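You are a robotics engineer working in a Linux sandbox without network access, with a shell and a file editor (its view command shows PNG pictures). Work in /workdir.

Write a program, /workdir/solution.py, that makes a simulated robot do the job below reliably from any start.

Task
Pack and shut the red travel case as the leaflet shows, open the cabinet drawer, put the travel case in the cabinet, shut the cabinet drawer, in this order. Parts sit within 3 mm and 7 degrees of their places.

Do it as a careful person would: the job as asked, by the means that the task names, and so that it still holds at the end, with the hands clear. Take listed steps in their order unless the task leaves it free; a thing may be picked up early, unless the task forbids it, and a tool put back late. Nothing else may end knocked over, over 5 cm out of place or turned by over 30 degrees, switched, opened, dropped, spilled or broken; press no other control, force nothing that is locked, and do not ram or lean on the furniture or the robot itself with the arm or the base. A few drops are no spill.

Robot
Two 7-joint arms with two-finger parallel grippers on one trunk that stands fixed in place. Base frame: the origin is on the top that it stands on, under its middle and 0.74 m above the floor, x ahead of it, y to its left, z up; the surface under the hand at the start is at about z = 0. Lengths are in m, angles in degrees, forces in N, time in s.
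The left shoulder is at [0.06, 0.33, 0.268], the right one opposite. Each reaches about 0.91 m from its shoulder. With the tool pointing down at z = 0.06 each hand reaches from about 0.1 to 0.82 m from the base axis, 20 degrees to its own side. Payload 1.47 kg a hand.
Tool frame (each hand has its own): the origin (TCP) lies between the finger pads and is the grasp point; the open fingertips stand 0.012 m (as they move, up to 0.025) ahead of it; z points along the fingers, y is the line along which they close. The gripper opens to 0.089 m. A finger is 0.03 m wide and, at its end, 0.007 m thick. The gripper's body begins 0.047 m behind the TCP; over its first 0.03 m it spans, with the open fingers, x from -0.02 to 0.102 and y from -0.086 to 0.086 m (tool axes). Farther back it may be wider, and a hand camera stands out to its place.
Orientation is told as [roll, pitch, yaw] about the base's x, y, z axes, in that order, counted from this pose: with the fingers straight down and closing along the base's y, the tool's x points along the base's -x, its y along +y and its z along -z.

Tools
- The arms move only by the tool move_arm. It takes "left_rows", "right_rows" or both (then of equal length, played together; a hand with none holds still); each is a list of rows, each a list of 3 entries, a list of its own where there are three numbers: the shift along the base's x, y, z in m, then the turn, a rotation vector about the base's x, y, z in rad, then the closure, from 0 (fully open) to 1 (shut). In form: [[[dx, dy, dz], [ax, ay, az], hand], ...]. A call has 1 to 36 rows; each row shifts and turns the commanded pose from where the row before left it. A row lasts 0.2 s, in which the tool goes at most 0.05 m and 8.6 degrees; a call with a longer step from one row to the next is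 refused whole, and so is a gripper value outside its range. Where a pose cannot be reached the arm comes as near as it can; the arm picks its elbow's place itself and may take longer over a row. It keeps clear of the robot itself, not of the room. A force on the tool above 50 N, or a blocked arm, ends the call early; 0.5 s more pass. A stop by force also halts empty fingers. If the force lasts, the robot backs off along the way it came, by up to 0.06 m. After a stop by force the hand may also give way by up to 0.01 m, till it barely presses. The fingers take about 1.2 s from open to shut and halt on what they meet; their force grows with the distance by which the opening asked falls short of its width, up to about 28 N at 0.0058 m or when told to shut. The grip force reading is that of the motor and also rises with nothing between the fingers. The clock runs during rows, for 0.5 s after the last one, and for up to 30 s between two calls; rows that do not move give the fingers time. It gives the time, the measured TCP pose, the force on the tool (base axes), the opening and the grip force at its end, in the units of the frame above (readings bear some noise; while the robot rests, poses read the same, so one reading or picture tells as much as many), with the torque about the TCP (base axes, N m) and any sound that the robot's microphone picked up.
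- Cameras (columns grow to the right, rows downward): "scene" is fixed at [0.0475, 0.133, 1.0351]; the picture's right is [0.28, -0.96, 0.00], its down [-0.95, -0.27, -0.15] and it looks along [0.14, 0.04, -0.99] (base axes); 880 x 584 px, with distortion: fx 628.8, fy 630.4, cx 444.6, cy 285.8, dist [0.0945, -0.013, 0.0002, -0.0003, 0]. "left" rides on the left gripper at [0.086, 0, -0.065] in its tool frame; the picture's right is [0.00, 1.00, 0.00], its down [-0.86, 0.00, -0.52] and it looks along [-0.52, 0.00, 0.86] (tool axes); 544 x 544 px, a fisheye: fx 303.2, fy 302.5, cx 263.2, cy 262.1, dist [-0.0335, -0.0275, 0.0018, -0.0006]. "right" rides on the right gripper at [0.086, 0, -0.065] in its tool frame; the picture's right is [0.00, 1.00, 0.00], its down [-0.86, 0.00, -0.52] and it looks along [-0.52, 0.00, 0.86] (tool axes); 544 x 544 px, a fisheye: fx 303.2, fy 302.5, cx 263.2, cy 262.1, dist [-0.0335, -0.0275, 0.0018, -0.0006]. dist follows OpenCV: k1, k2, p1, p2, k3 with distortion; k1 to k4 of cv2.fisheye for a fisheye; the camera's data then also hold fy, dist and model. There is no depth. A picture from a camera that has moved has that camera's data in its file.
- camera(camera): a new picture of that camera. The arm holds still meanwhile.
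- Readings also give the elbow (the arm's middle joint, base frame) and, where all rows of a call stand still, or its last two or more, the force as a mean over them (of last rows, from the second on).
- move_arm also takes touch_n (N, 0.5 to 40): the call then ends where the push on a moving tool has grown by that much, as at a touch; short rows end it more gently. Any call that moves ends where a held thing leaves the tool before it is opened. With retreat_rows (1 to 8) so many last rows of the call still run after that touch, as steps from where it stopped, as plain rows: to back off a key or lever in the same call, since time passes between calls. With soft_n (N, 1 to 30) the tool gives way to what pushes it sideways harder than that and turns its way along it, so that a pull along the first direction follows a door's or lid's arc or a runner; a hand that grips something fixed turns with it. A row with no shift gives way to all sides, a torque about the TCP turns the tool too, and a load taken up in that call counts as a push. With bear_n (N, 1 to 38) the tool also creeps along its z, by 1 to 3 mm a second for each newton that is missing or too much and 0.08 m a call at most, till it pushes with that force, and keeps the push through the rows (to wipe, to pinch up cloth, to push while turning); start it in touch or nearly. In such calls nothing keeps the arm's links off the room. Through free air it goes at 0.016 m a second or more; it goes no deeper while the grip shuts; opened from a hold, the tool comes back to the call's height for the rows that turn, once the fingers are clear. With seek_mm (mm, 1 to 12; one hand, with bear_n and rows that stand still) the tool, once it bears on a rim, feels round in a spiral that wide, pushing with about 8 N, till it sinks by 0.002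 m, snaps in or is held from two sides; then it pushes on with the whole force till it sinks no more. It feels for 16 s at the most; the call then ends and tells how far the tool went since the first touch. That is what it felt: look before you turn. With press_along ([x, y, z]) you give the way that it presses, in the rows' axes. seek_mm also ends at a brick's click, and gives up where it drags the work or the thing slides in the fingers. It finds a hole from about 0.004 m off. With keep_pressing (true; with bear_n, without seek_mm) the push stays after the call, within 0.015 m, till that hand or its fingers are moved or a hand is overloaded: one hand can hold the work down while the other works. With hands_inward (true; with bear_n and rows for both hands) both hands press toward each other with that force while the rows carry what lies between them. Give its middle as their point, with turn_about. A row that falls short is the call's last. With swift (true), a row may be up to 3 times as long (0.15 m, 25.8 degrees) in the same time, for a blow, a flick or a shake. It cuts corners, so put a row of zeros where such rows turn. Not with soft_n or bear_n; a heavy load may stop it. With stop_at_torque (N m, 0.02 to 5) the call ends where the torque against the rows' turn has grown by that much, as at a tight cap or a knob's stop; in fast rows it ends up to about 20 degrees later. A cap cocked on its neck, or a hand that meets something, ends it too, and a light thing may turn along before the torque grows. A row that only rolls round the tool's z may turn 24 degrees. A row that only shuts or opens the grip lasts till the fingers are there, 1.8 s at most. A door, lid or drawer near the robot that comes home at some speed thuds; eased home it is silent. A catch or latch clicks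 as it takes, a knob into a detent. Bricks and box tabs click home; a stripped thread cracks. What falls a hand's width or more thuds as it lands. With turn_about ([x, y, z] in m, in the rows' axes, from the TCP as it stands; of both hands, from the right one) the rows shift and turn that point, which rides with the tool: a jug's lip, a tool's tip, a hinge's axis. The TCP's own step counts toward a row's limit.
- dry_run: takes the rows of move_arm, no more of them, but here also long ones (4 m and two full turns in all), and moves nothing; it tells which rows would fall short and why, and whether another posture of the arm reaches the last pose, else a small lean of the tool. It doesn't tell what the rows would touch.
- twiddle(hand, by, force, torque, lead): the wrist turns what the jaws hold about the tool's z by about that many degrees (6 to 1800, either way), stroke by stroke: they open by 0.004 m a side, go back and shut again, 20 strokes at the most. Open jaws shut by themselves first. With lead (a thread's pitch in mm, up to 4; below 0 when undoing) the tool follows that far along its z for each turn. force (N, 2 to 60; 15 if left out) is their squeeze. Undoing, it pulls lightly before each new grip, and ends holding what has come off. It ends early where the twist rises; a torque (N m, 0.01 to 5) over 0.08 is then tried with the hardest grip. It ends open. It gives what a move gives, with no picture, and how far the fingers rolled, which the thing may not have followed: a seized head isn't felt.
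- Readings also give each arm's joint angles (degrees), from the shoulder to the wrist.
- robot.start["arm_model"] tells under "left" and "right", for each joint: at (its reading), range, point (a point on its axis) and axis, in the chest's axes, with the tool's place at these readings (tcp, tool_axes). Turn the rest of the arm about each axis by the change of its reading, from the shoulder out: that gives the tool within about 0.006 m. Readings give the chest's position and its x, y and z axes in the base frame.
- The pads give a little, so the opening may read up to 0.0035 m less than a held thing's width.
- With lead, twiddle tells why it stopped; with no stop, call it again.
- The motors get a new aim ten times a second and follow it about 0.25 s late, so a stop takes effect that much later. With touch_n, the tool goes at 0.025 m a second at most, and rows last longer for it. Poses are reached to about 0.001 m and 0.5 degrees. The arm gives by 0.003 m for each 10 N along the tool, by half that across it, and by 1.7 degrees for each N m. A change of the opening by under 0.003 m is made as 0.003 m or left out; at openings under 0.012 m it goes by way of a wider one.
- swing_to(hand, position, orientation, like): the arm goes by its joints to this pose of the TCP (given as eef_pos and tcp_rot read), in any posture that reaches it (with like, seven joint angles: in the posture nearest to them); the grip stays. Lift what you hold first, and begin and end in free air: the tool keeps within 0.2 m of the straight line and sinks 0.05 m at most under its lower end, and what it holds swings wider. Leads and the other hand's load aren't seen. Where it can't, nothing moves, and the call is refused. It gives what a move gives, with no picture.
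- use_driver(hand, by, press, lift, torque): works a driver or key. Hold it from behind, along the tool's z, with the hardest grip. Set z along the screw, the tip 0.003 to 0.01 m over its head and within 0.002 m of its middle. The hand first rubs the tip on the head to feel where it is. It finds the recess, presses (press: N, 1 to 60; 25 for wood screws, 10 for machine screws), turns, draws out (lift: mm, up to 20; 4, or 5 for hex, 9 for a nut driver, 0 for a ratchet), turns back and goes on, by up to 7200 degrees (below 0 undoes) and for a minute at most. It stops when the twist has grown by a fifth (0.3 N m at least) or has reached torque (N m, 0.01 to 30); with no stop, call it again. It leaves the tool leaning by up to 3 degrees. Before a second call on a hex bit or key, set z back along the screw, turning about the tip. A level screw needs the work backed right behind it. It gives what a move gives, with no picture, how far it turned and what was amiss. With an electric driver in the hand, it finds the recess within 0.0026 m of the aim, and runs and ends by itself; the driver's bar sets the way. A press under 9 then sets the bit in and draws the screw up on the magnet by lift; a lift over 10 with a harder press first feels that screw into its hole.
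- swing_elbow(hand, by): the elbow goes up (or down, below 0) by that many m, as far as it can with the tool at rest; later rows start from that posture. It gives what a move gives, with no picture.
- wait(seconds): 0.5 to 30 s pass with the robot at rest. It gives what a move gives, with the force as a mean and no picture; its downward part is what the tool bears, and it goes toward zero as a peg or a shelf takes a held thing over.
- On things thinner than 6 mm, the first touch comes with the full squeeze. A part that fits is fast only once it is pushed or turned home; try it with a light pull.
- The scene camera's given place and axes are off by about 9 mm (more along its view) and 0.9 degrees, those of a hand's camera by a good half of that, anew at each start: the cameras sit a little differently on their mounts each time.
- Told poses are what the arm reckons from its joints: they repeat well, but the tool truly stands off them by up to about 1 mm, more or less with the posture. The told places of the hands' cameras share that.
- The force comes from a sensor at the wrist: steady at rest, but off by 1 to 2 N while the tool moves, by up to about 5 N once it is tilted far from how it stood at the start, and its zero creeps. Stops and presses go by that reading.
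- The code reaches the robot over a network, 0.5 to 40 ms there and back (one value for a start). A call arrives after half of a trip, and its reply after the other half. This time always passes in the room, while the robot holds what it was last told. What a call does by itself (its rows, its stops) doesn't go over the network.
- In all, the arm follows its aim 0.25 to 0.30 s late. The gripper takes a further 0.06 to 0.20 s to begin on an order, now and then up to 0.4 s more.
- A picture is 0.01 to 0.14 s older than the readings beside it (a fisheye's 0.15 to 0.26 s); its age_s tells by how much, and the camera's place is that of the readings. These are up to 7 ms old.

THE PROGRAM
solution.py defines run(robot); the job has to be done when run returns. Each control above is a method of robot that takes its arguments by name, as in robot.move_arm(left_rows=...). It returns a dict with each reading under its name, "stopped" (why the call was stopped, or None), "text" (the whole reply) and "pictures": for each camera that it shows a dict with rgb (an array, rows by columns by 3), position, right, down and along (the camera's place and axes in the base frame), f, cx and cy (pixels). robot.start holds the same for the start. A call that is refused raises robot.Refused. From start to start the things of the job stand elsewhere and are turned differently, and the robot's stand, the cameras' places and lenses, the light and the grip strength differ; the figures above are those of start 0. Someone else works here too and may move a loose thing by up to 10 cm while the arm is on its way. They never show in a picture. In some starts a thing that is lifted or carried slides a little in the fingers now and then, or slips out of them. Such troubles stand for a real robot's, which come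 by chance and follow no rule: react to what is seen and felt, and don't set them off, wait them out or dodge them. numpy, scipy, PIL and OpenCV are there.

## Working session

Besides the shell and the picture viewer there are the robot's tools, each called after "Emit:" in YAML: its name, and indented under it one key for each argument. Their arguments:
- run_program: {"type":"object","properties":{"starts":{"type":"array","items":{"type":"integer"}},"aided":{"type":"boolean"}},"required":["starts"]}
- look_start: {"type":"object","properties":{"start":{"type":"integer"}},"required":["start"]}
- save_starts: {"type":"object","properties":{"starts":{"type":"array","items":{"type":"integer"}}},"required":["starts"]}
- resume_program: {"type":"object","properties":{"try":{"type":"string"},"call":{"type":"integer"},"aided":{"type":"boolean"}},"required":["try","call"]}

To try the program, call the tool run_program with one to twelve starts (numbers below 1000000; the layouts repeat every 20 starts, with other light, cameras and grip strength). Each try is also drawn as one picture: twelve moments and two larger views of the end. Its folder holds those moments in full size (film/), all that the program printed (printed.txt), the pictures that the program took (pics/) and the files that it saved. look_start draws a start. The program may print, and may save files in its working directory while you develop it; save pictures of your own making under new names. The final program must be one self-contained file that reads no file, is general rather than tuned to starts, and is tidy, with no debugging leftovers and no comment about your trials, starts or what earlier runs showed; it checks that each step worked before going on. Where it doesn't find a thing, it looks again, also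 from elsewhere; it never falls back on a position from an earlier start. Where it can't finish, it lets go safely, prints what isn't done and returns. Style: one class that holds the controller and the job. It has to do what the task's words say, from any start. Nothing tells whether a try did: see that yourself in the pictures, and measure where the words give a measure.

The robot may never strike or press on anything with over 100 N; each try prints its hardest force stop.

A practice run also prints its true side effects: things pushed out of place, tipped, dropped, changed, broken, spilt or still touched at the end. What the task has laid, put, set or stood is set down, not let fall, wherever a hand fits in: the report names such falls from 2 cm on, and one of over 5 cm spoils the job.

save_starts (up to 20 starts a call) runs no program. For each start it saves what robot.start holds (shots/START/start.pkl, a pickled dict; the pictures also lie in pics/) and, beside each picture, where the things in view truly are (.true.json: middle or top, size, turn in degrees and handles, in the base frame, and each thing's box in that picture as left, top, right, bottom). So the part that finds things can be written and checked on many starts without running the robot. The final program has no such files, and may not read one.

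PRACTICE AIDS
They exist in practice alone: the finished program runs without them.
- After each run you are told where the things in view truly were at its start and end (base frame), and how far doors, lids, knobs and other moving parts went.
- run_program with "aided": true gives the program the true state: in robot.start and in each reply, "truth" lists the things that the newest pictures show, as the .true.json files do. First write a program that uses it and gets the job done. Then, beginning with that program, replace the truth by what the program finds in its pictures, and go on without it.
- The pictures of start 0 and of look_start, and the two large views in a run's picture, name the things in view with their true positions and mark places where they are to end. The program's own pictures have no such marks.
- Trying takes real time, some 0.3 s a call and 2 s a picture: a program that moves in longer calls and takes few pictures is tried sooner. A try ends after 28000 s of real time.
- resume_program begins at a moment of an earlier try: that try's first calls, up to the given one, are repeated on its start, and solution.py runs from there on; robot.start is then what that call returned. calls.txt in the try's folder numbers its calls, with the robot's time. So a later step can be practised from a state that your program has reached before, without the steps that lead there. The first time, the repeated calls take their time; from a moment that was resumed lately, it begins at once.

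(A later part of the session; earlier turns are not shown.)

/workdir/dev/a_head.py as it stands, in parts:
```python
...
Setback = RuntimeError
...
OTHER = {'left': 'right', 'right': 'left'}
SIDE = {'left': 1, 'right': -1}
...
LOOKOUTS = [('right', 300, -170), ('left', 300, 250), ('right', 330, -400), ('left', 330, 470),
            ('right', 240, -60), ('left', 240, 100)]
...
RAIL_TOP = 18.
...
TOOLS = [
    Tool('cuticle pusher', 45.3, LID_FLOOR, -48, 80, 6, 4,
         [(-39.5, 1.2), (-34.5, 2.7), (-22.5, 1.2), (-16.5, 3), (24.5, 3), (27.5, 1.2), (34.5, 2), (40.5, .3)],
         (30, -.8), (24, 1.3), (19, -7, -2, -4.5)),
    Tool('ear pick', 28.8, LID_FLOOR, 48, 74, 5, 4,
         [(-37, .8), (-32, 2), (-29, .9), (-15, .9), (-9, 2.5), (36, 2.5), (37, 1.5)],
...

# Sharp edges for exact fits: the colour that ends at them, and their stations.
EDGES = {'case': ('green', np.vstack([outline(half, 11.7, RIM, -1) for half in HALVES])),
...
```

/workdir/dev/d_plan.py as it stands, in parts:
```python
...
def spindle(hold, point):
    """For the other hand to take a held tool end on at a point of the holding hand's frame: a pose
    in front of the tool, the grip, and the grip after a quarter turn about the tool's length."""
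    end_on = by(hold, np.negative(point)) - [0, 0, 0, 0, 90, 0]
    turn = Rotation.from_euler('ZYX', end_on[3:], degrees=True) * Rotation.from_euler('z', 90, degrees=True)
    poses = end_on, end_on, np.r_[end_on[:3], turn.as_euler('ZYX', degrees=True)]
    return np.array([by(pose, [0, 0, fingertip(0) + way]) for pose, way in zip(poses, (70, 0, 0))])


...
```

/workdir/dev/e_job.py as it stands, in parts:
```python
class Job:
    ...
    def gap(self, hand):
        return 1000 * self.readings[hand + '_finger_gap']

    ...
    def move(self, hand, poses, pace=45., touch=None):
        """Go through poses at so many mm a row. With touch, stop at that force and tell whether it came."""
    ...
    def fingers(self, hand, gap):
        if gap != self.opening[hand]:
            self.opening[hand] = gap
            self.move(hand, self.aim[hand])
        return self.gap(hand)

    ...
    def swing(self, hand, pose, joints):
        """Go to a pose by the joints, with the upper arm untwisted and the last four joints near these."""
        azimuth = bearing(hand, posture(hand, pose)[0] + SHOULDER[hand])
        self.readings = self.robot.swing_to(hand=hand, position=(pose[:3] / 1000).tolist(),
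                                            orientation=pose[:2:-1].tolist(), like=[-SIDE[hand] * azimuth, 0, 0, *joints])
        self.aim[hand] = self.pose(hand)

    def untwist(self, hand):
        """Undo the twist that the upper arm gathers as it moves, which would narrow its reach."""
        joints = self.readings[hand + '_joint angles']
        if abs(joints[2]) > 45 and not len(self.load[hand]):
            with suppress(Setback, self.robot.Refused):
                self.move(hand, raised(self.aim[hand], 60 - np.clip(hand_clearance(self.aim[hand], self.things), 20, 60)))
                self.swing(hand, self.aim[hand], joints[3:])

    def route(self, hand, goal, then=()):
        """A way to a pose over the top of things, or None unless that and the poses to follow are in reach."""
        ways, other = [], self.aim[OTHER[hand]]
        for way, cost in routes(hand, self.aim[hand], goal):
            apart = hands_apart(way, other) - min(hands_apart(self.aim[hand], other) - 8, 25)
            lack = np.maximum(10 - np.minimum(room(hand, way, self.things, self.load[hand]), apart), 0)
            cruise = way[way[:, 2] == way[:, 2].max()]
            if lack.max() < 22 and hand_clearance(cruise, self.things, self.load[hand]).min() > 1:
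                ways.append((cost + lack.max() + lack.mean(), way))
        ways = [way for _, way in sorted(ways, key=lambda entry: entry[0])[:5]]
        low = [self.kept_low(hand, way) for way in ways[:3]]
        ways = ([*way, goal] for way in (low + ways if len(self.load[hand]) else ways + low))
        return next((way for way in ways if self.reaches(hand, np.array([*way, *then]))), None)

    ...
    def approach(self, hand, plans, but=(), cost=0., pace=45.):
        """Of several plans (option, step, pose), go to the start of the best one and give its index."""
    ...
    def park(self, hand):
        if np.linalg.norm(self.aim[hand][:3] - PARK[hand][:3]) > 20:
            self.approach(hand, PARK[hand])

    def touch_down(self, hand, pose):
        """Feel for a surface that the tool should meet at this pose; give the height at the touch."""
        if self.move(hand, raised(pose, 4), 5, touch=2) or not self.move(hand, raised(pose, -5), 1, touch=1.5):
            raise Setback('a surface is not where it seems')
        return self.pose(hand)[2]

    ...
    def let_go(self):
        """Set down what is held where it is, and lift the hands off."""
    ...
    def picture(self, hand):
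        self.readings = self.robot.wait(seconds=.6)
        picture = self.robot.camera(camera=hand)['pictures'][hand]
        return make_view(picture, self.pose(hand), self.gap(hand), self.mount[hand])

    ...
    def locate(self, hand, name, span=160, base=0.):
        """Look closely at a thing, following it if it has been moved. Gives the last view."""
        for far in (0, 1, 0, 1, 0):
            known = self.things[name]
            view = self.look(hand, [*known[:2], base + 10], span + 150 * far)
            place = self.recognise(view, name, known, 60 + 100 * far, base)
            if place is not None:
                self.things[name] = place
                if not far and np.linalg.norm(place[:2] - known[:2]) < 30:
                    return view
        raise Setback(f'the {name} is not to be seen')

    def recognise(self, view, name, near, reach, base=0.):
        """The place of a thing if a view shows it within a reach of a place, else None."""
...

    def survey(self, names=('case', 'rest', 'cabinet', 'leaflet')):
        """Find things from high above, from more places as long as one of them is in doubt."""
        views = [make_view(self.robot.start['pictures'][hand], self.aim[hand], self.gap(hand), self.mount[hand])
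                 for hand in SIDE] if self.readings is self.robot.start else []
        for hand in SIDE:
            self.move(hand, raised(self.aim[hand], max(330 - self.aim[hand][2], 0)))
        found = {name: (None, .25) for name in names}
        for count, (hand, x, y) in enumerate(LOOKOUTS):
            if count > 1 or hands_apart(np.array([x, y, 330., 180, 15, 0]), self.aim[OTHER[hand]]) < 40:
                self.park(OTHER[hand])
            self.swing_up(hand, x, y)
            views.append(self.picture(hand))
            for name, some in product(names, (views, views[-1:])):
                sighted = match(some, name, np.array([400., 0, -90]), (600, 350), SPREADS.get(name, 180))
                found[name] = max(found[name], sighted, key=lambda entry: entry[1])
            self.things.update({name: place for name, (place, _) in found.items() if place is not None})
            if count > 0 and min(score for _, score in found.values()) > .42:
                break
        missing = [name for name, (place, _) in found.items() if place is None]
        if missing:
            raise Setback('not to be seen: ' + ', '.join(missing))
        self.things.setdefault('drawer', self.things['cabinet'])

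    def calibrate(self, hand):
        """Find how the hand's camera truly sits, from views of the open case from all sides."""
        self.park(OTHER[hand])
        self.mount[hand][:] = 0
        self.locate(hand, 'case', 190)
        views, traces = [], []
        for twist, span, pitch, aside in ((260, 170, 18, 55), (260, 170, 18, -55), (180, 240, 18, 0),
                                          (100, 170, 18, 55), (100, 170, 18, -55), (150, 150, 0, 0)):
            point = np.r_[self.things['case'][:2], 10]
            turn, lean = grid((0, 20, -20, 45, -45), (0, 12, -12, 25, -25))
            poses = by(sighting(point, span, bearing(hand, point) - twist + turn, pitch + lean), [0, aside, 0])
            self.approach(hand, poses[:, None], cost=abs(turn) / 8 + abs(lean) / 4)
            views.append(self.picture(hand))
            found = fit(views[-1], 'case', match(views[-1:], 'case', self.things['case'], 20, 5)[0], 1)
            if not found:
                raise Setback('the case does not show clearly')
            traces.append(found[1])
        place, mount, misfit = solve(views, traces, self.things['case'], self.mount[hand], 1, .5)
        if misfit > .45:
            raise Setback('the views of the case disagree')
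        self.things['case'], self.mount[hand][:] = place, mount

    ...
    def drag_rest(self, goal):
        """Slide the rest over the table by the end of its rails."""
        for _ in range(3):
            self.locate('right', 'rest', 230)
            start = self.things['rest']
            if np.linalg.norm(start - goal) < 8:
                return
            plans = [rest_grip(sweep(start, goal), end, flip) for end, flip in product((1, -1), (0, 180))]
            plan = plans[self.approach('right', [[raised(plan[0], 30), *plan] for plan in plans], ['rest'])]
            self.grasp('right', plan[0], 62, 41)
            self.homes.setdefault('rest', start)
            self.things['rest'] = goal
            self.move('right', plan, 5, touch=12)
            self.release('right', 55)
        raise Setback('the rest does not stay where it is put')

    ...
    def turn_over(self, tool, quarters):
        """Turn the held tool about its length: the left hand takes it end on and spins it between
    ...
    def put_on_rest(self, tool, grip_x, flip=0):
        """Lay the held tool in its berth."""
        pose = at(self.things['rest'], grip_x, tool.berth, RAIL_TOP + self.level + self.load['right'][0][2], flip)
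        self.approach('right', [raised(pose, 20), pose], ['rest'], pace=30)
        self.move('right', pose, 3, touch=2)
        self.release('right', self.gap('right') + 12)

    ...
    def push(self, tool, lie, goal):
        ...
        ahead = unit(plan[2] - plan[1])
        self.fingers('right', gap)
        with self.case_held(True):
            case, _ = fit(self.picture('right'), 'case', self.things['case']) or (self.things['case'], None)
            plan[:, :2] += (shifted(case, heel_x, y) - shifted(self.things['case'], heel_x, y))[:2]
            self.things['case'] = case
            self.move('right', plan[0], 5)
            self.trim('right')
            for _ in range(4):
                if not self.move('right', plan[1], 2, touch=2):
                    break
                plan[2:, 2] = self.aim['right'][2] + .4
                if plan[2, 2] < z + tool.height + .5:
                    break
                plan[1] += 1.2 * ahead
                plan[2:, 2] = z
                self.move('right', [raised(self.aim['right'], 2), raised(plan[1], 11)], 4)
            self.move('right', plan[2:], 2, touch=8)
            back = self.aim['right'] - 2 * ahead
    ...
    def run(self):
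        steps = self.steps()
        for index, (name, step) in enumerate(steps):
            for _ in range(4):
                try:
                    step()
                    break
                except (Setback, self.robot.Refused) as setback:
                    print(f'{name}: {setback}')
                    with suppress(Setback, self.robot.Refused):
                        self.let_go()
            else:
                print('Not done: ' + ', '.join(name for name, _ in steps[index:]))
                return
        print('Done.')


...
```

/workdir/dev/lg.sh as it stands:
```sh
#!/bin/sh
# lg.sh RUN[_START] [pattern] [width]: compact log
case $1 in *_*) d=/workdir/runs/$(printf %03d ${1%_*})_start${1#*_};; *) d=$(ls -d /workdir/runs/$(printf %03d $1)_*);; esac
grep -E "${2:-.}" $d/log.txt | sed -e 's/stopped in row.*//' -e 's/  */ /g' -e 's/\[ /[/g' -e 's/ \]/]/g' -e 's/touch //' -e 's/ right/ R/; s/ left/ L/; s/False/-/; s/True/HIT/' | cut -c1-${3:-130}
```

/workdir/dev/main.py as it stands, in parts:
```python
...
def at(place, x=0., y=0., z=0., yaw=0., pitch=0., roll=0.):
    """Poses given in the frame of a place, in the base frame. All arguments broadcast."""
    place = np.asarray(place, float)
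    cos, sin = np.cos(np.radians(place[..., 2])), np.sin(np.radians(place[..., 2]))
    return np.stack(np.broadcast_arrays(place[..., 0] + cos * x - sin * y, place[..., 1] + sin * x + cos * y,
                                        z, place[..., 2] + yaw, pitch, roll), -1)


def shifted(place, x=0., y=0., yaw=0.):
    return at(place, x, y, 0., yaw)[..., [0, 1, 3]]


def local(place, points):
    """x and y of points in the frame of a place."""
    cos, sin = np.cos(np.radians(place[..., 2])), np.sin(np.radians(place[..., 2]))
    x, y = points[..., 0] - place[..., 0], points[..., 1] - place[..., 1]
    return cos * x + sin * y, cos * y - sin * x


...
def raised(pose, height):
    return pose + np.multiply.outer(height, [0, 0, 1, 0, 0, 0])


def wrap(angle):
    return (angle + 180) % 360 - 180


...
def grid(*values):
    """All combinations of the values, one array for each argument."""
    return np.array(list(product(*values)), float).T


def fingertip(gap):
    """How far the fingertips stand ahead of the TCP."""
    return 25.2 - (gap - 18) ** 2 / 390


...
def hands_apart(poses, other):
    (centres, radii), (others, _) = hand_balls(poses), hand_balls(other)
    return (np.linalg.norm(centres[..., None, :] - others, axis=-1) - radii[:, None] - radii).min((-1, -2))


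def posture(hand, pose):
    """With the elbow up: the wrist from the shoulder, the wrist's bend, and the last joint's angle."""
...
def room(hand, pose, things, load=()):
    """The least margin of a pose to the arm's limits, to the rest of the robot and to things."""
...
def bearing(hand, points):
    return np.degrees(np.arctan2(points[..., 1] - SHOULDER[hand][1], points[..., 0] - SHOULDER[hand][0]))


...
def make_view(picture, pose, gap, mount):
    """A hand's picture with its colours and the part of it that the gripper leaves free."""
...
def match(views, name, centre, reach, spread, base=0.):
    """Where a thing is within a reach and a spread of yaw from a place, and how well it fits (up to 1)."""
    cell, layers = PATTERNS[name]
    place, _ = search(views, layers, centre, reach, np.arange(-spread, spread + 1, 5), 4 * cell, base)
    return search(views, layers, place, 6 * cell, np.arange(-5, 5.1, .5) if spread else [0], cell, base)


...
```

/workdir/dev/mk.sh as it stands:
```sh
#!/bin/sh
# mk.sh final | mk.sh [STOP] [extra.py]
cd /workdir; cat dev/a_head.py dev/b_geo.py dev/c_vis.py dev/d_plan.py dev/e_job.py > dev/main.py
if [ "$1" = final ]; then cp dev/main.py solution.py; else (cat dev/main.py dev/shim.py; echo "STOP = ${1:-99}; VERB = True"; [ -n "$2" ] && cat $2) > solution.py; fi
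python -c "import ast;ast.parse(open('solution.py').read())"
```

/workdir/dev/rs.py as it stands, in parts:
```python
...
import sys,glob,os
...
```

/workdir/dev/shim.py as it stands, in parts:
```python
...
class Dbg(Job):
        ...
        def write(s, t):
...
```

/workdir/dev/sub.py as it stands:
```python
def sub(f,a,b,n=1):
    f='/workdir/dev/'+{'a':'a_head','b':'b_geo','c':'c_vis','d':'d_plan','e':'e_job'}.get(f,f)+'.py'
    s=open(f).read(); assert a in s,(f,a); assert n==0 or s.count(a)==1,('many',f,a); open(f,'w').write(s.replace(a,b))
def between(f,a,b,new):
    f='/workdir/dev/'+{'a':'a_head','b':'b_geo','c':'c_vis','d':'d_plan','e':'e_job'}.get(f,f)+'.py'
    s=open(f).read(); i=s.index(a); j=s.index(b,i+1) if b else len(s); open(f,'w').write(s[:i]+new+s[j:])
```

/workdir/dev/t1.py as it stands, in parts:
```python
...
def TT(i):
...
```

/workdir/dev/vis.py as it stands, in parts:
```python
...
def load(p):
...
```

```bash
cd /workdir; cat > /tmp/ed.py <<'EOF'
exec(open('dev/sub.py').read())
between('e', '    def survey(', '    def calibrate(', '''    def survey(self, names=('case', 'rest', 'cabinet', 'leaflet')):
        """Find things from high above, from more places as long as one of them is in doubt."""
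        fresh = self.readings is self.robot.start
        views = [make_view(self.robot.start['pictures'][hand], self.aim[hand], self.gap(hand), self.mount[hand])
                 for hand in SIDE if fresh]
        found = {name: (None, .25) for name in names}
        for count, (hand, x, y) in enumerate(LOOKOUTS):
            if count > 1 or not fresh:
                self.park(OTHER[hand])
            self.swing_up(hand, x, y)
            views.append(self.picture(hand))
            for name, some in product(names, (views, views[-1:])):
                sighted = match(some, name, np.array([400., 0, -90]), (600, 350), SPREADS.get(name, 180))
                found[name] = max(found[name], sighted, key=lambda entry: entry[1])
            self.things.update({name: place for name, (place, _) in found.items() if place is not None})
            if count > 0 and min(score for _, score in found.values()) > .42:
                break
        missing = [name for name, (place, _) in found.items() if place is None]
        if missing:
            raise Setback('not to be seen: ' + ', '.join(missing))
        self.things.setdefault('drawer', self.things['cabinet'])

''')
sub('e', '''    def untwist(self, hand):''', '''    def swing_up(self, hand, x, y):
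        """Rise above all things, and swing to look down from there with the arm in a plain posture."""
        with suppress(Setback):
            self.move(hand, raised(self.aim[hand], max(330 - self.aim[hand][2], 0)))
        pose = np.array([x, y, 330., 180, 15, 0])
        self.swing(hand, pose, [110, 0, 80, -SIDE[hand] * bearing(hand, pose)])

    def untwist(self, hand):''')
sub('e', """        raise Setback(f'the {name} is not to be seen')

    def recognise""", """        self.survey([name])
        raise Setback(f'the {name} was not where it had been')

    def recognise""")
sub('e', """            start = self.things['rest']
            if np.linalg.norm(start - goal) < 8:""", """            start = self.things['rest']
            goal = np.r_[goal[:2], start[2] + wrap(2 * (goal[2] - start[2])) / 2]
            if np.linalg.norm(start - goal) < 8:""")
sub('e', """            for _ in range(4):
                try:
                    step()""", """            for attempt in range(4):
                try:
                    step()""")
sub('e', """                        self.let_go()
""", """                        self.let_go()
                        for hand in SIDE if attempt else ():
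                            self.swing_up(hand, 300, 330 * SIDE[hand])
""")
sub('a', """# Sharp edges for exact fits""", """SPREADS = {'cabinet': 80, 'leaflet': 60}  # how far these may be turned from facing the robot

# Sharp edges for exact fits""")
EOF
python /tmp/ed.py
cat > dev/extra.py <<'EOF'
def tr(self, tool):
    for k, v in self.T.items():
        if k.endswith(tool.name): print('   TRUE', tool.name, np.array(local(self.things['rest'], 1000 * np.array(v['centre']))), '%.1f' % wrap(v['yaw'] - self.things['rest'][2]), v.get('tilt'), v.get('foot_top_z')); return v
def see(self, tool):
    berth = shifted(self.things['rest'], 0, tool.berth)
    self.approach('right', at(berth, tool.grip[0], 0, 90)); self.fingers('right', tool.width + 14); self.picture('right'); v = tr(self, tool)
    for s in (1, -1):
        self.move('right', at(berth, tool.grip[0] + 30, 70 * s, 65, 0, 0, -15 * s)); self.picture('right')
    self.move('right', at(berth, tool.grip[0], 0, 90))
    return v
def take(self, tool):
    berth = shifted(self.things['rest'], 0, tool.berth); gx, gz = tool.grip; gap = tool.width + 14
    v = see(self, tool)
    if not hasattr(self, 'off'): self.off = berth[:2] - 1000 * np.array(v['centre'][:2])
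    place = np.r_[1000 * np.array(v['centre'][:2]) + self.off, v['yaw']]
    pose = at(place, 28, 0, RAIL_TOP + fingertip(gap)); self.move('right', raised(pose, 12), 15); rail = self.touch_down('right', pose)
    pose = at(place, gx, 0, rail + gz)
    self.move('right', [raised(self.aim['right'], 1), at(place, gx, 0, rail + max(gz, 1)), pose], 8)
    self.fingers('right', 0)
    self.load['right'] = [[x, 0, self.pose('right')[2] - rail + fingertip(gap)] for x in (gx + tool.length / 2, gx - tool.length / 2)]
    self.move('right', raised(pose, 20), 6)
def pack(self, tool):
    self.park('left')
    for q in SEQ[TOOLS.index(tool)]:
        take(self, tool); self.turn_over(tool, q); self.put_on_rest(tool, tool.grip[0])
    see(self, tool)
Dbg.pack = pack
SEQ = [[1, 1, 2]] * 6
EOF
python dev/rs.py 41_2 5 6; python - <<'EOF'
exec(open('/workdir/dev/t1.py').read())
holds = grid((240, 280, 320), (-140, -80, -20, 40), [120], (-60, -90, -120), [45], [0]).T
for h in holds[::2]:
    t=spindle(h,(27,0,22)); print(h[[0,1,3]],'R',room('right',h,{}).round(),posture('right',h)[2].round(),'L',room('left',t,{}).round(),posture('left',t)[2].round(),posture('left',t)[1].round(),hands_apart(t,h).round())
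EOF
```

```text
041_start2 132
[ 240. -140.  -60.] R 72.0 -136.0 L [ 6. -0. -0.] [160. 103.  13.] [13. 10. 10.] [53. 12.  4.]
[ 240. -140. -120.] R -27.0 -146.0 L [93. 75. 40.] [ -66.  -62. -152.] [56. 48. 48.] [53. 12.  4.]
[240. -80. -90.] R 12.0 -112.0 L [39. 19. 19.] [ -92.  -72. -162.] [29. 20. 20.] [53. 12.  4.]
[240. -20. -60.] R 85.0 -127.0 L [-11.  11.  11.] [103. 113.  23.] [26. 16. 16.] [53. 12.  4.]
[ 240.  -20. -120.] R 3.0 -126.0 L [117.  94.  54.] [ -57.  -55. -145.] [69. 57. 57.] [53. 12.  4.]
[240.  40. -90.] R 18.0 -117.0 L [-22.   2.   2.] [ -81.  -77. -167.] [65. 39. 39.] [53. 12.  4.]
[ 280. -140.  -60.] R 69.0 -138.0 L [2. 3. 3.] [-171.  113.   23.] [13. 12. 12.] [53. 12.  4.]
[ 280. -140. -120.] R -38.0 -87.0 L [99. 82. 41.] [ -64.  -62. -152.] [59. 51. 51.] [53. 12.  4.]
[280. -80. -90.] R 50.0 -118.0 L [48. 30. 25.] [ -84.  -70. -160.] [34. 25. 25.] [53. 12.  4.]
[280. -20. -60.] R 87.0 -128.0 L [-42.  12.  12.] [-160. -114.  156.] [14. 16. 16.] [53. 12.  4.]
[ 280.  -20. -120.] R -0.0 -109.0 L [120.  99.  57.] [ -56.  -54. -144.] [70. 59. 59.] [53. 12.  4.]
[280.  40. -90.] R 28.0 -117.0 L [21. 42. 28.] [ -74.  -68. -158.] [61. 42. 42.] [53. 12.  4.]
[ 320. -140.  -60.] R 68.0 -138.0 L [-8. 14. 14.] [-176.  159.   69.] [ 8. 17. 17.] [53. 12.  4.]
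[ 320. -140. -120.] R 12.0 -108.0 L [105.  88.  41.] [ -64.  -61. -151.] [62. 54. 54.] [53. 12.  4.]
[320. -80. -90.] R 62.0 -121.0 L [56. 38. 27.] [ -79.  -68. -158.] [38. 29. 29.] [53. 12.  4.]
[320. -20. -60.] R 86.0 -129.0 L [12. -2. -5.] [148. -96. 174.] [27.  9.  9.] [53. 12.  4.]
[ 320.  -20. -120.] R -1.0 -102.0 L [123. 104.  58.] [ -55.  -53. -143.] [72. 62. 62.] [53. 12.  4.]
[320.  40. -90.] R 36.0 -117.0 L [63. 69. 37.] [ -69.  -64. -154.] [59. 44. 44.] [53. 12.  4.]
```

```bash
cd /workdir; cat > /tmp/ed.py <<'EOF'
exec(open('dev/sub.py').read())
sub('d', "Rotation.from_euler('z', 90, degrees=True)", "Rotation.from_euler('z', -90, degrees=True)")
sub('e', """        holds = grid((240, 280, 320), (-140, -80, -20, 40), [120], (-60, -90, -120), [45], [0]).T
        takes = np.array([spindle(hold, point) for hold in holds])
        margins = np.minimum(room('left', takes, self.things).min(1), 40)
        index = self.approach('right', holds[:, None], cost=-margins / 2, pace=30)
""", """        holds = grid(range(240, 361, 40), range(-160, 41, 40), (120, 170), (-75, -90, -105), [45], [0]).T
        takes = np.array([spindle(hold, point) for hold in holds])
        margins = np.minimum(room('left', takes, self.things).min(1), room('right', holds, self.things))
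        index = self.approach('right', holds[:, None], cost=holds[:, 2] / 5 - np.minimum(margins, 55), pace=30)
""")
EOF
python /tmp/ed.py; python dev/rs.py 41_2 5 7
```

```text
041_start2 132
```

Emit:
resume_program:
  try: "041_start2"
  call: 132
  aided: true

```text
start 2: the program ran to its end; ended at 227 s after 36 calls; force stops 0; side effects: none; picture: runs/061_start2/film.png
truly, at the start (base frame, m): travel case middle [0.295, 0.043, 0.007], turned 86.0 degrees; knurled cuticle pusher middle [0.264, -0.227, 0.02], turned -81.0 degrees; brass ear pick middle [0.359, -0.212, 0.02], turned -81.0 degrees; pocket nail file middle [0.296, -0.222, 0.02], turned -81.0 degrees; fingernail clipper middle [0.233, -0.232, 0.021], turned -81.0 degrees; slant tweezers middle [0.391, -0.206, 0.021], turned -81.0 degrees; toenail clipper middle [0.327, -0.217, 0.022], turned -81.0 degrees; cabinet drawer middle [0.37, 0.321, 0.034], slid to 0.0 (shut 0.0, open 0.135); one drawer cabinet middle [0.396, 0.309, 0.046], turned -115.0 degrees; manicure leaflet middle [0.611, -0.136, 0.133], turned -90.0 degrees; toenail clipper elastic middle [0.309, 0.02, 0.008], slid to -0.0 (shut 0.0, open 0.004); slant tweezers elastic middle [0.292, 0.021, 0.007], slid to -0.0 (shut 0.0, open 0.004); fingernail clipper elastic middle [0.276, 0.022, 0.007], slid to -0.0 (shut 0.0, open 0.004); tool rest middle [0.312, -0.219, 0.009], turned -81.0 degrees; pocket nail file elastic middle [0.252, 0.024, 0.009], slid to -0.0 (shut 0.0, open 0.004); brass ear pick elastic middle [0.236, 0.025, 0.009], slid to -0.0 (shut 0.0, open 0.004)
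truly, at the end (base frame, m): travel case middle [0.311, 0.02, 0.007], turned -142.0 degrees; knurled cuticle pusher middle [0.31, -0.243, 0.02], turned -60.0 degrees; brass ear pick middle [0.393, -0.196, 0.02], turned -61.0 degrees; pocket nail file middle [0.338, -0.227, 0.02], turned -61.0 degrees; fingernail clipper middle [0.282, -0.259, 0.021], turned -61.0 degrees; slant tweezers middle [0.421, -0.18, 0.021], turned -61.0 degrees; toenail clipper middle [0.366, -0.212, 0.022], turned -60.0 degrees; cabinet drawer middle [0.37, 0.321, 0.034], slid to 0.0 (shut 0.0, open 0.135); one drawer cabinet middle [0.396, 0.309, 0.046], turned -115.0 degrees; tool rest middle [0.352, -0.219, 0.009], turned -61.0 degrees; toenail clipper elastic middle [0.318, 0.046, 0.008], slid to -0.0 (shut 0.0, open 0.004); manicure leaflet middle [0.611, -0.136, 0.133], turned -90.0 degrees; slant tweezers elastic middle [0.328, 0.033, 0.007], slid to -0.0 (shut 0.0, open 0.004); travel case lid middle [0.346, -0.025, 0.004], turned to 180.0 degrees (shut 0.0, open 180.0); fingernail clipper elastic middle [0.338, 0.02, 0.007], slid to -0.0 (shut 0.0, open 0.004); knurled cuticle pusher elastic middle [0.374, -0.025, 0.009], slid to -0.0 (shut 0.0, open 0.004)
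truly, parts that move: cabinet drawer slides from 0 (shut) to 135 (open) mm: 0 at the start, 0 to 0 on the way, 0 at the end; toenail clipper elastic slides from 0 (shut) to 4 (open) mm: -0 at the start, -0 to -0 on the way, -0 at the end; slant tweezers elastic slides from 0 (shut) to 4 (open) mm: -0 at the start, -0 to -0 on the way, -0 at the end; fingernail clipper elastic slides from 0 (shut) to 4 (open) mm: -0 at the start, -0 to -0 on the way, -0 at the end; pocket nail file elastic slides from 0 (shut) to 4 (open) mm: -0 at the start, -0 to -0 on the way, -0 at the end; brass ear pick elastic slides from 0 (shut) to 4 (open) mm: -0 at the start, -0 to -0 on the way, -0 at the end; travel case lid turns from 0 (shut) to 180 (open) degrees: 180 at the start, 180 to 180 on the way, 180 at the end; knurled cuticle pusher elastic slides from 0 (shut) to 4 (open) mm: -0 at the start, -0 to -0 on the way, -0 at the end
pack the cuticle pusher: the right arm stopped: out of reach
pack the cuticle pusher: the right arm stopped: out of reach
pack the cuticle pusher: the left arm finds no way there
pack the cuticle pusher: the left arm finds no way there
Not done: pack the cuticle pusher, pack the ear pick
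```

```bash
cd /workdir; dev/lg.sh 61 . 330 | head -40
```

```text
== 5 pack the cuticle pusher call 132 t=181 real 0
 pic 1 R [325.2 -270.6 89.9 -60.5 -0.3 0.2] j [41 -29 -33 166 -24 41 -89] t=199
 TRUE cuticle pusher [-1.6 -47.5] 0.5 0 [0.018, 0.022]
 pic 2 R [400.8 -261.8 64.6 -60.5 -0.1 -14.5] j [53 4 -39 140 -1 49 -105] t=202
pack the cuticle pusher: the R arm stopped: out of reach
== 5 pack the cuticle pusher call 147 t=205 real 13
 pic 3 R [325.1 -271.4 90.1 -60.5 0.3 -0.1] j [43 -30 -36 165 -25 42 -88] t=208
 TRUE cuticle pusher [-1.6 -47.5] 0.5 0 [0.018, 0.022]
 pic 4 R [400.9 -262.7 64.9 -60.4 0.1 -15.2] j [57 5 -43 140 0 50 -106] t=210
pack the cuticle pusher: the R arm stopped: out of reach
 swing L [-32 -18 -25 117 -8 79 7] [0 -62 0 148 0 78 0] 
 swing R [36 -65 -21 145 -18 87 -95] [0 -62 0 148 0 78 0] 
== 5 pack the cuticle pusher call 160 t=221 real 22
pack the cuticle pusher: the L arm finds no way there
 swing L [0 -62 0 148 0 78 0] [0 -62 0 148 0 78 0] 
 swing R [0 -62 0 148 0 78 0] [0 -62 0 148 0 78 0] 
== 5 pack the cuticle pusher call 164 t=224 real 23
pack the cuticle pusher: the L arm finds no way there
 swing L [0 -62 0 148 0 78 0] [0 -62 0 148 0 78 0] 
 swing R [0 -62 0 148 0 78 0] [0 -62 0 148 0 78 0] 
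Not done: pack the cuticle pusher, pack the ear pick
```

```bash
cd /workdir; cat > /tmp/ed.py <<'EOF'
exec(open('dev/sub.py').read())
sub('e', """        ways, other = [], self.aim[OTHER[hand]]
""", """        ways, other = [], self.aim[OTHER[hand]]
        worst = max(22, 18 - room(hand, self.aim[hand], self.things))
""")
sub('e', "if lack.max() < 22 and", "if lack.max() < worst and")
sub('e', "self.swing_up(hand, 300, 330 * SIDE[hand])", "self.swing_up(hand, 370, 330 * SIDE[hand])")
s=open('dev/extra.py').read()
s=s.replace("""    for s in (1, -1):
        self.move('right', at(berth, tool.grip[0] + 30, 70 * s, 65, 0, 0, -15 * s)); self.picture('right')
    self.move('right', at(berth, tool.grip[0], 0, 90))
""","""    self.move('right', at(berth, 70, 75, 60, 0, 0, -20)); self.picture('right')
    self.move('right', at(berth, tool.grip[0], 0, 90))
""")
open('dev/extra.py','w').write(s)
EOF
python /tmp/ed.py; python dev/rs.py 41_2 5 7
```

```text
041_start2 132
```

Emit:
resume_program:
  try: "041_start2"
  call: 132
  aided: true

```text
start 2: the program ran to its end; ended at 565 s after 264 calls; force stops 0; side effects: none; picture: runs/062_start2/film.png
truly, at the start (base frame, m): travel case middle [0.295, 0.043, 0.007], turned 86.0 degrees; knurled cuticle pusher middle [0.264, -0.227, 0.02], turned -81.0 degrees; brass ear pick middle [0.359, -0.212, 0.02], turned -81.0 degrees; pocket nail file middle [0.296, -0.222, 0.02], turned -81.0 degrees; fingernail clipper middle [0.233, -0.232, 0.021], turned -81.0 degrees; slant tweezers middle [0.391, -0.206, 0.021], turned -81.0 degrees; toenail clipper middle [0.327, -0.217, 0.022], turned -81.0 degrees; cabinet drawer middle [0.37, 0.321, 0.034], slid to 0.0 (shut 0.0, open 0.135); one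 drawer cabinet middle [0.396, 0.309, 0.046], turned -115.0 degrees; manicure leaflet middle [0.611, -0.136, 0.133], turned -90.0 degrees; toenail clipper elastic middle [0.309, 0.02, 0.008], slid to -0.0 (shut 0.0, open 0.004); slant tweezers elastic middle [0.292, 0.021, 0.007], slid to -0.0 (shut 0.0, open 0.004); fingernail clipper elastic middle [0.276, 0.022, 0.007], slid to -0.0 (shut 0.0, open 0.004); tool rest middle [0.312, -0.219, 0.009], turned -81.0 degrees; pocket nail file elastic middle [0.252, 0.024, 0.009], slid to -0.0 (shut 0.0, open 0.004); brass ear pick elastic middle [0.236, 0.025, 0.009], slid to -0.0 (shut 0.0, open 0.004)
truly, at the end (base frame, m): travel case middle [0.311, 0.02, 0.007], turned -142.0 degrees; knurled cuticle pusher middle [0.309, -0.243, 0.02], turned -61.0 degrees; brass ear pick middle [0.393, -0.195, 0.02], turned -60.0 degrees; pocket nail file middle [0.339, -0.227, 0.02], turned -60.0 degrees; fingernail clipper middle [0.283, -0.259, 0.021], turned -60.0 degrees; slant tweezers middle [0.422, -0.179, 0.021], turned -60.0 degrees; toenail clipper middle [0.367, -0.211, 0.022], turned -60.0 degrees; cabinet drawer middle [0.37, 0.321, 0.034], slid to 0.0 (shut 0.0, open 0.135); tool rest middle [0.353, -0.219, 0.009], turned -60.0 degrees; manicure leaflet middle [0.613, -0.136, 0.133], turned -89.0 degrees; knurled cuticle pusher elastic middle [0.374, -0.025, 0.009], slid to -0.0 (shut 0.0, open 0.004); travel case lid middle [0.346, -0.025, 0.004], turned to 180.0 degrees (shut 0.0, open 180.0); brass ear pick elastic middle [0.364, -0.012, 0.009], slid to -0.0 (shut 0.0, open 0.004); pocket nail file elastic middle [0.353, 0.001, 0.009], slid to -0.0 (shut 0.0, open 0.004); fingernail clipper elastic middle [0.338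, 0.02, 0.007], slid to -0.0 (shut 0.0, open 0.004); slant tweezers elastic middle [0.328, 0.033, 0.007], slid to -0.0 (shut 0.0, open 0.004)
truly, parts that move: cabinet drawer slides from 0 (shut) to 135 (open) mm: 0 at the start, 0 to 0 on the way, 0 at the end; toenail clipper elastic slides from 0 (shut) to 4 (open) mm: -0 at the start, -0 to -0 on the way, -0 at the end; slant tweezers elastic slides from 0 (shut) to 4 (open) mm: -0 at the start, -0 to -0 on the way, -0 at the end; fingernail clipper elastic slides from 0 (shut) to 4 (open) mm: -0 at the start, -0 to -0 on the way, -0 at the end; pocket nail file elastic slides from 0 (shut) to 4 (open) mm: -0 at the start, -0 to -0 on the way, -0 at the end; brass ear pick elastic slides from 0 (shut) to 4 (open) mm: -0 at the start, -0 to -0 on the way, -0 at the end; travel case lid turns from 0 (shut) to 180 (open) degrees: 180 at the start, 180 to 180 on the way, 180 at the end; knurled cuticle pusher elastic slides from 0 (shut) to 4 (open) mm: -0 at the start, -0 to -0 on the way, -0 at the end
Done.
```

```bash
cd /workdir; dev/lg.sh 62 "TRUE|^[a-z]|closed|MOVED|swing|DRY" 150 | head -70
```

```text
 TRUE cuticle pusher [-1.6 -47.5] 0.5 0 [0.018, 0.022]
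 closed R [324.9 -270.8 42.9 -60. 0. 0.] gap 5.9 grip 27.3 F [-0.2 0.2 3.7]
 closed L [372.7 -111.8 138.1 -105.1 -44.8 0.] gap 5.9 grip 27.1 F [1. 0.1 0.3]
 closed R [361.1 -158.4 118.1 -104.5 44.7 0.5] gap 4.4 grip 26.2 F [0.9 0. 0.9]
 TRUE cuticle pusher [-1.6 -47.5] -0.5 90 [0.018, 0.024]
 closed R [325.2 -270.6 43. -61.2 0. 0.] gap 4.4 grip 26.4 F [1.6 1.1 2.3]
 closed L [372.8 -112. 139.2 -105.4 -45.1 0.1] gap 4.4 grip 26.2 F [-1.8 0.5 2.4]
 closed R [360.4 -159. 118.8 -104.9 45. 0.1] gap 5.9 grip 27.1 F [2. 0.1 0.8]
 TRUE cuticle pusher [-1.6 -47.5] -0.5 180 [0.018, 0.022]
 closed R [325.1 -270.9 43.1 -61.3 -0.1 0.1] gap 5.9 grip 26.7 F [-0.6 -0.2 3.2]
 closed L [373. -111.2 136.9 -105.3 -45. 0.6] gap 5.9 grip 27.2 F [0.9 2.2 0.4]
 closed R [359.3 -158.2 117.2 -105.3 44.9 -0.4] gap 4.4 grip 25.7 F [-1.8 1.3 1.6]
 closed L [372.4 -111.7 137.5 -105.3 -45. 0.5] gap 4.4 grip 26.8 F [0.3 0.2 0.2]
 closed R [359.9 -158.4 117.8 -105.3 44.6 -0.1] gap 5.9 grip 27.0 F [-1.1 0.6 1.1]
 TRUE cuticle pusher [-2.1 -48.4] -0.5 0 [0.018, 0.022]
 TRUE ear pick [-1.5 50.1] 0.5 0 [0.018, 0.022]
 closed R [413.6 -228.9 41.7 -59.8 0. 0.1] gap 5.3 grip 26.7 F [-0.2 0.3 0.8]
 closed L [374.2 -107.1 144.2 -105.4 -45. 0.3] gap 4.8 grip 26.5 F [0.9 0. 0.2]
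 closed R [360.2 -158.2 119.3 -105.1 45.3 -0.1] gap 4.0 grip 25.1 F [1.5 0.6 1.1]
 TRUE ear pick [-0.8 47.4] 0.5 90 [0.016, 0.024]
 closed R [412. -231. 41.8 -60. -0.4 -0.2] gap 4.0 grip 25.5 F [0.5 1. 1.2]
 closed L [374. -107.5 144. -104.8 -45.1 0.] gap 4.0 grip 25.7 F [0.9 0.3 0.4]
 closed R [359.9 -158.8 119.4 -104.9 44.8 -0.1] gap 5.3 grip 26.4 F [-2.2 2. 1.3]
 TRUE ear pick [-1.6 47.9] -0.5 176 [0.015, 0.024]
 closed R [411.4 -229.7 41.6 -61.1 -0.2 -0.3] gap 4.8 grip 26.1 F [0.2 1.2 1.1]
 closed L [373.4 -108. 144.4 -104.9 -44.8 -0.1] gap 4.8 grip 26.6 F [0.9 0.2 0.3]
 closed R [360.7 -159.4 119.4 -105. 45.2 0.] gap 4.0 grip 24.8 F [1.2 1.1 1.2]
 closed L [374. -107.2 145.2 -105.1 -44.7 0.2] gap 4.0 grip 25.9 F [0.3 0.7 0.4]
 closed R [360. -159.2 119. -104.8 45.2 0.] gap 4.8 grip 26.2 F [-0.2 1.6 1.2]
 TRUE ear pick [-2.5 48.3] 0.5 0 [0.018, 0.022]
```

```bash
cd /workdir; python dev/rs.py 47_8 5 11; python dev/sh.py 62 1 3 5 7 9 11 13 15 raw=1 S=2.4 C=4 crop=215,90,315,330
```

```text
047_start8 136
```

View /workdir/v/a.png

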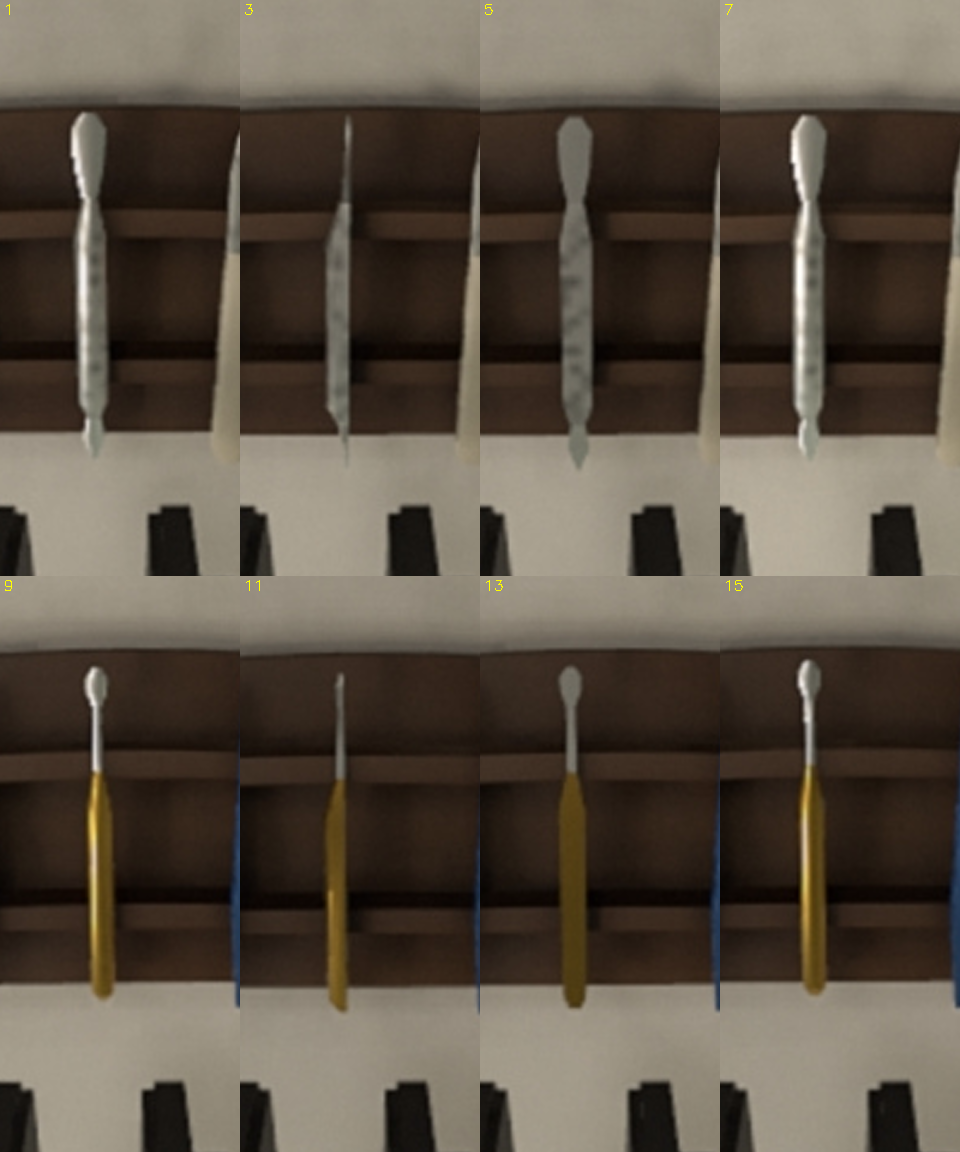

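Emit:
resume_program:
  try: "047_start8"
  call: 136
  aided: true

```text
start 8: the program ran to its end; ended at 1319 s after 780 calls; force stops 0; side effects: none; picture: runs/063_start8/film.png
truly, at the start (base frame, m): travel case middle [0.304, -0.028, 0.007], turned -74.0 degrees; knurled cuticle pusher middle [0.235, -0.201, 0.02], turned -83.0 degrees; brass ear pick middle [0.33, -0.189, 0.02], turned -83.0 degrees; pocket nail file middle [0.266, -0.197, 0.02], turned -83.0 degrees; fingernail clipper middle [0.203, -0.205, 0.021], turned -83.0 degrees; slant tweezers middle [0.362, -0.185, 0.021], turned -83.0 degrees; toenail clipper middle [0.298, -0.193, 0.022], turned -83.0 degrees; cabinet drawer middle [0.401, 0.362, 0.034], slid to 0.0 (shut 0.0, open 0.135); manicure leaflet middle [0.534, -0.071, 0.133], turned -81.0 degrees; one drawer cabinet middle [0.429, 0.356, 0.046], turned -102.0 degrees; travel case lid middle [0.36, -0.012, 0.004], turned to 180.0 degrees (shut 0.0, open 180.0); knurled cuticle pusher elastic middle [0.37, 0.013, 0.009], slid to -0.0 (shut 0.0, open 0.004); brass ear pick elastic middle [0.354, 0.009, 0.009], slid to -0.0 (shut 0.0, open 0.004); pocket nail file elastic middle [0.338, 0.004, 0.009], slid to -0.0 (shut 0.0, open 0.004); fingernail clipper elastic middle [0.315, -0.002, 0.007], slid to -0.0 (shut 0.0, open 0.004); slant tweezers elastic middle [0.299, -0.006, 0.007], slid to -0.0 (shut 0.0, open 0.004)
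truly, at the end (base frame, m): travel case middle [0.247, 0.058, 0.007], turned -131.0 degrees; knurled cuticle pusher middle [0.276, -0.144, 0.02], turned -103.0 degrees; brass ear pick middle [0.369, -0.167, 0.02], turned -103.0 degrees; pocket nail file middle [0.307, -0.152, 0.02], turned -103.0 degrees; fingernail clipper middle [0.245, -0.138, 0.021], turned -103.0 degrees; slant tweezers middle [0.402, -0.174, 0.021], turned -103.0 degrees; toenail clipper middle [0.338, -0.16, 0.022], turned -102.0 degrees; cabinet drawer middle [0.401, 0.362, 0.034], slid to 0.0 (shut 0.0, open 0.135); tool rest middle [0.323, -0.156, 0.009], turned -103.0 degrees; manicure leaflet middle [0.545, -0.071, 0.133], turned -78.0 degrees; knurled cuticle pusher elastic middle [0.318, 0.026, 0.009], slid to -0.0 (shut 0.0, open 0.004); travel case lid middle [0.291, 0.02, 0.004], turned to 180.0 degrees (shut 0.0, open 180.0); brass ear pick elastic middle [0.306, 0.036, 0.009], slid to -0.0 (shut 0.0, open 0.004); pocket nail file elastic middle [0.293, 0.047, 0.009], slid to -0.0 (shut 0.0, open 0.004); fingernail clipper elastic middle [0.274, 0.063, 0.007], slid to -0.0 (shut 0.0, open 0.004); slant tweezers elastic middle [0.262, 0.074, 0.007], slid to -0.0 (shut 0.0, open 0.004)
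truly, parts that move: cabinet drawer slides from 0 (shut) to 135 (open) mm: 0 at the start, 0 to 0 on the way, 0 at the end; travel case lid turns from 0 (shut) to 180 (open) degrees: 180 at the start, 180 to 180 on the way, 180 at the end; knurled cuticle pusher elastic slides from 0 (shut) to 4 (open) mm: -0 at the start, -0 to -0 on the way, -0 at the end; brass ear pick elastic slides from 0 (shut) to 4 (open) mm: -0 at the start, -0 to -0 on the way, -0 at the end; pocket nail file elastic slides from 0 (shut) to 4 (open) mm: -0 at the start, -0 to -0 on the way, -0 at the end; fingernail clipper elastic slides from 0 (shut) to 4 (open) mm: -0 at the start, -0 to -0 on the way, -0 at the end; slant tweezers elastic slides from 0 (shut) to 4 (open) mm: -0 at the start, -0 to -0 on the way, -0 at the end; toenail clipper elastic slides from 0 (shut) to 4 (open) mm: -0 at the start, -0 to -0 on the way, -0 at the end
Done.
```

```bash
cd /workdir; dev/lg.sh 63 "TRUE|^[a-z]|closed|MOVED|swing|DRY" 150 | sed -e 's/closed \(.\) \[.*\] gap \([0-9.]*\) grip.*/\1\2/' | tr '\n' ' ' | sed 's/TRUE/\n/g'
```

```text
 
 cuticle pusher [-1. -48.7] -0.5 0 [0.018, 0.022]  R6.0  swing L [14 -38 -66 131 -36 70 30] [-36 -14 -24 133 -7 59 5]   L6.0  R4.3  
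 cuticle pusher [-1.5 -46.7] -1.5 90 [0.018, 0.024]  R4.3  L4.3  R6.0  
 cuticle pusher [-2.2 -47.9] 0.5 180 [0.018, 0.022]  R6.0  L6.0  R4.3  L4.3  R6.0  
 cuticle pusher [-3.2 -48.1] -0.5 0 [0.018, 0.022]  
 ear pick [-1.1 48.6] -0.5 0 [0.018, 0.022]  R5.3  L4.8  R4.0  
 ear pick [-2.1 48.4] -0.5 90 [0.016, 0.024]  R4.0  L4.0  R5.3  
 ear pick [0.1 47.8] 0.5 175 [0.014, 0.024]  R4.8  L4.8  R4.0  L4.0  R4.8  
 ear pick [-0.9 47.6] -0.5 0 [0.018, 0.022]  
 nail file [-1.1 -15.9] -0.5 0 [0.018, 0.022]  R9.2  L9.2  R4.3  
 nail file [-1.1 -15.9] -0.5 90 [0.017, 0.028]  R4.3  L4.3  R9.2  MOVED filep [0 1 -3] 1  
 nail file [-2.1 -16.1] 0.5 174 [0.013, 0.025]  R9.2  L9.2  R4.3  L4.3  R9.2  
 nail file [-1.1 -15.9] -0.5 0 [0.018, 0.022]  
 fingernail clipper [-1.4 -79.5] -0.5 0 [0.018, 0.025]  R10.0  L9.6  R6.5  MOVED clipf [-1 1 1] 4  
 fingernail clipper [-2.1 -80.7] 3.5 90 [0.016, 0.028]  R6.5  L4.3  R10.0  MOVED clipf [0 -1 -3] -4  
 fingernail clipper [-1.2 -80.5] -0.5 175 [0.013, 0.025]  R10.0  L9.6  R6.5  L4.3  R10.0  
 fingernail clipper [-2.4 -79.7] -0.5 0 [0.018, 0.025]  
 toenail clipper [-1. 15.9] -0.5 0 [0.018, 0.025]  R12.0  L11.5  R7.2  
 toenail clipper [-2.7 14.4] 2.5 90 [0.016, 0.03]  R7.2  L5.3  R12.0  MOVED clipt [1 -3 -4] -3  
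 toenail clipper [-0. 16.1] -0.5 175 [0.012, 0.025]  R12.0  L11.5  R7.2  L5.3  R12.0  MOVED clipt [0 1 3] 1  
 toenail clipper [-1. 15.9] 0.5 0 [0.018, 0.025]  
 tweezers [-0.8 79.4] -0.5 0 [0.018, 0.023]  MOVED leafm [10 0 0] 3  R7.6  L7.6  R4.8  
 tweezers [-1.9 80.2] -0.5 90 [0.018, 0.026]  R5.3  L4.3  R7.6  
 tweezers [-2.7 79.] 0.5 177 [0.016, 0.024]  R7.6  L7.6  R4.8  L4.3  R7.6  MOVED twees [2 -2 1] -1  
 tweezers [-1.2 81.4] -0.5 0 [0.018, 0.023] 
```

```bash
cd /workdir; python dev/sh.py 63 17 19 21 23 25 27 29 31 33 35 37 39 41 43 45 47 raw=1 S=2.2 C=8 crop=228,100,302,300
```

```text
(no output)
```

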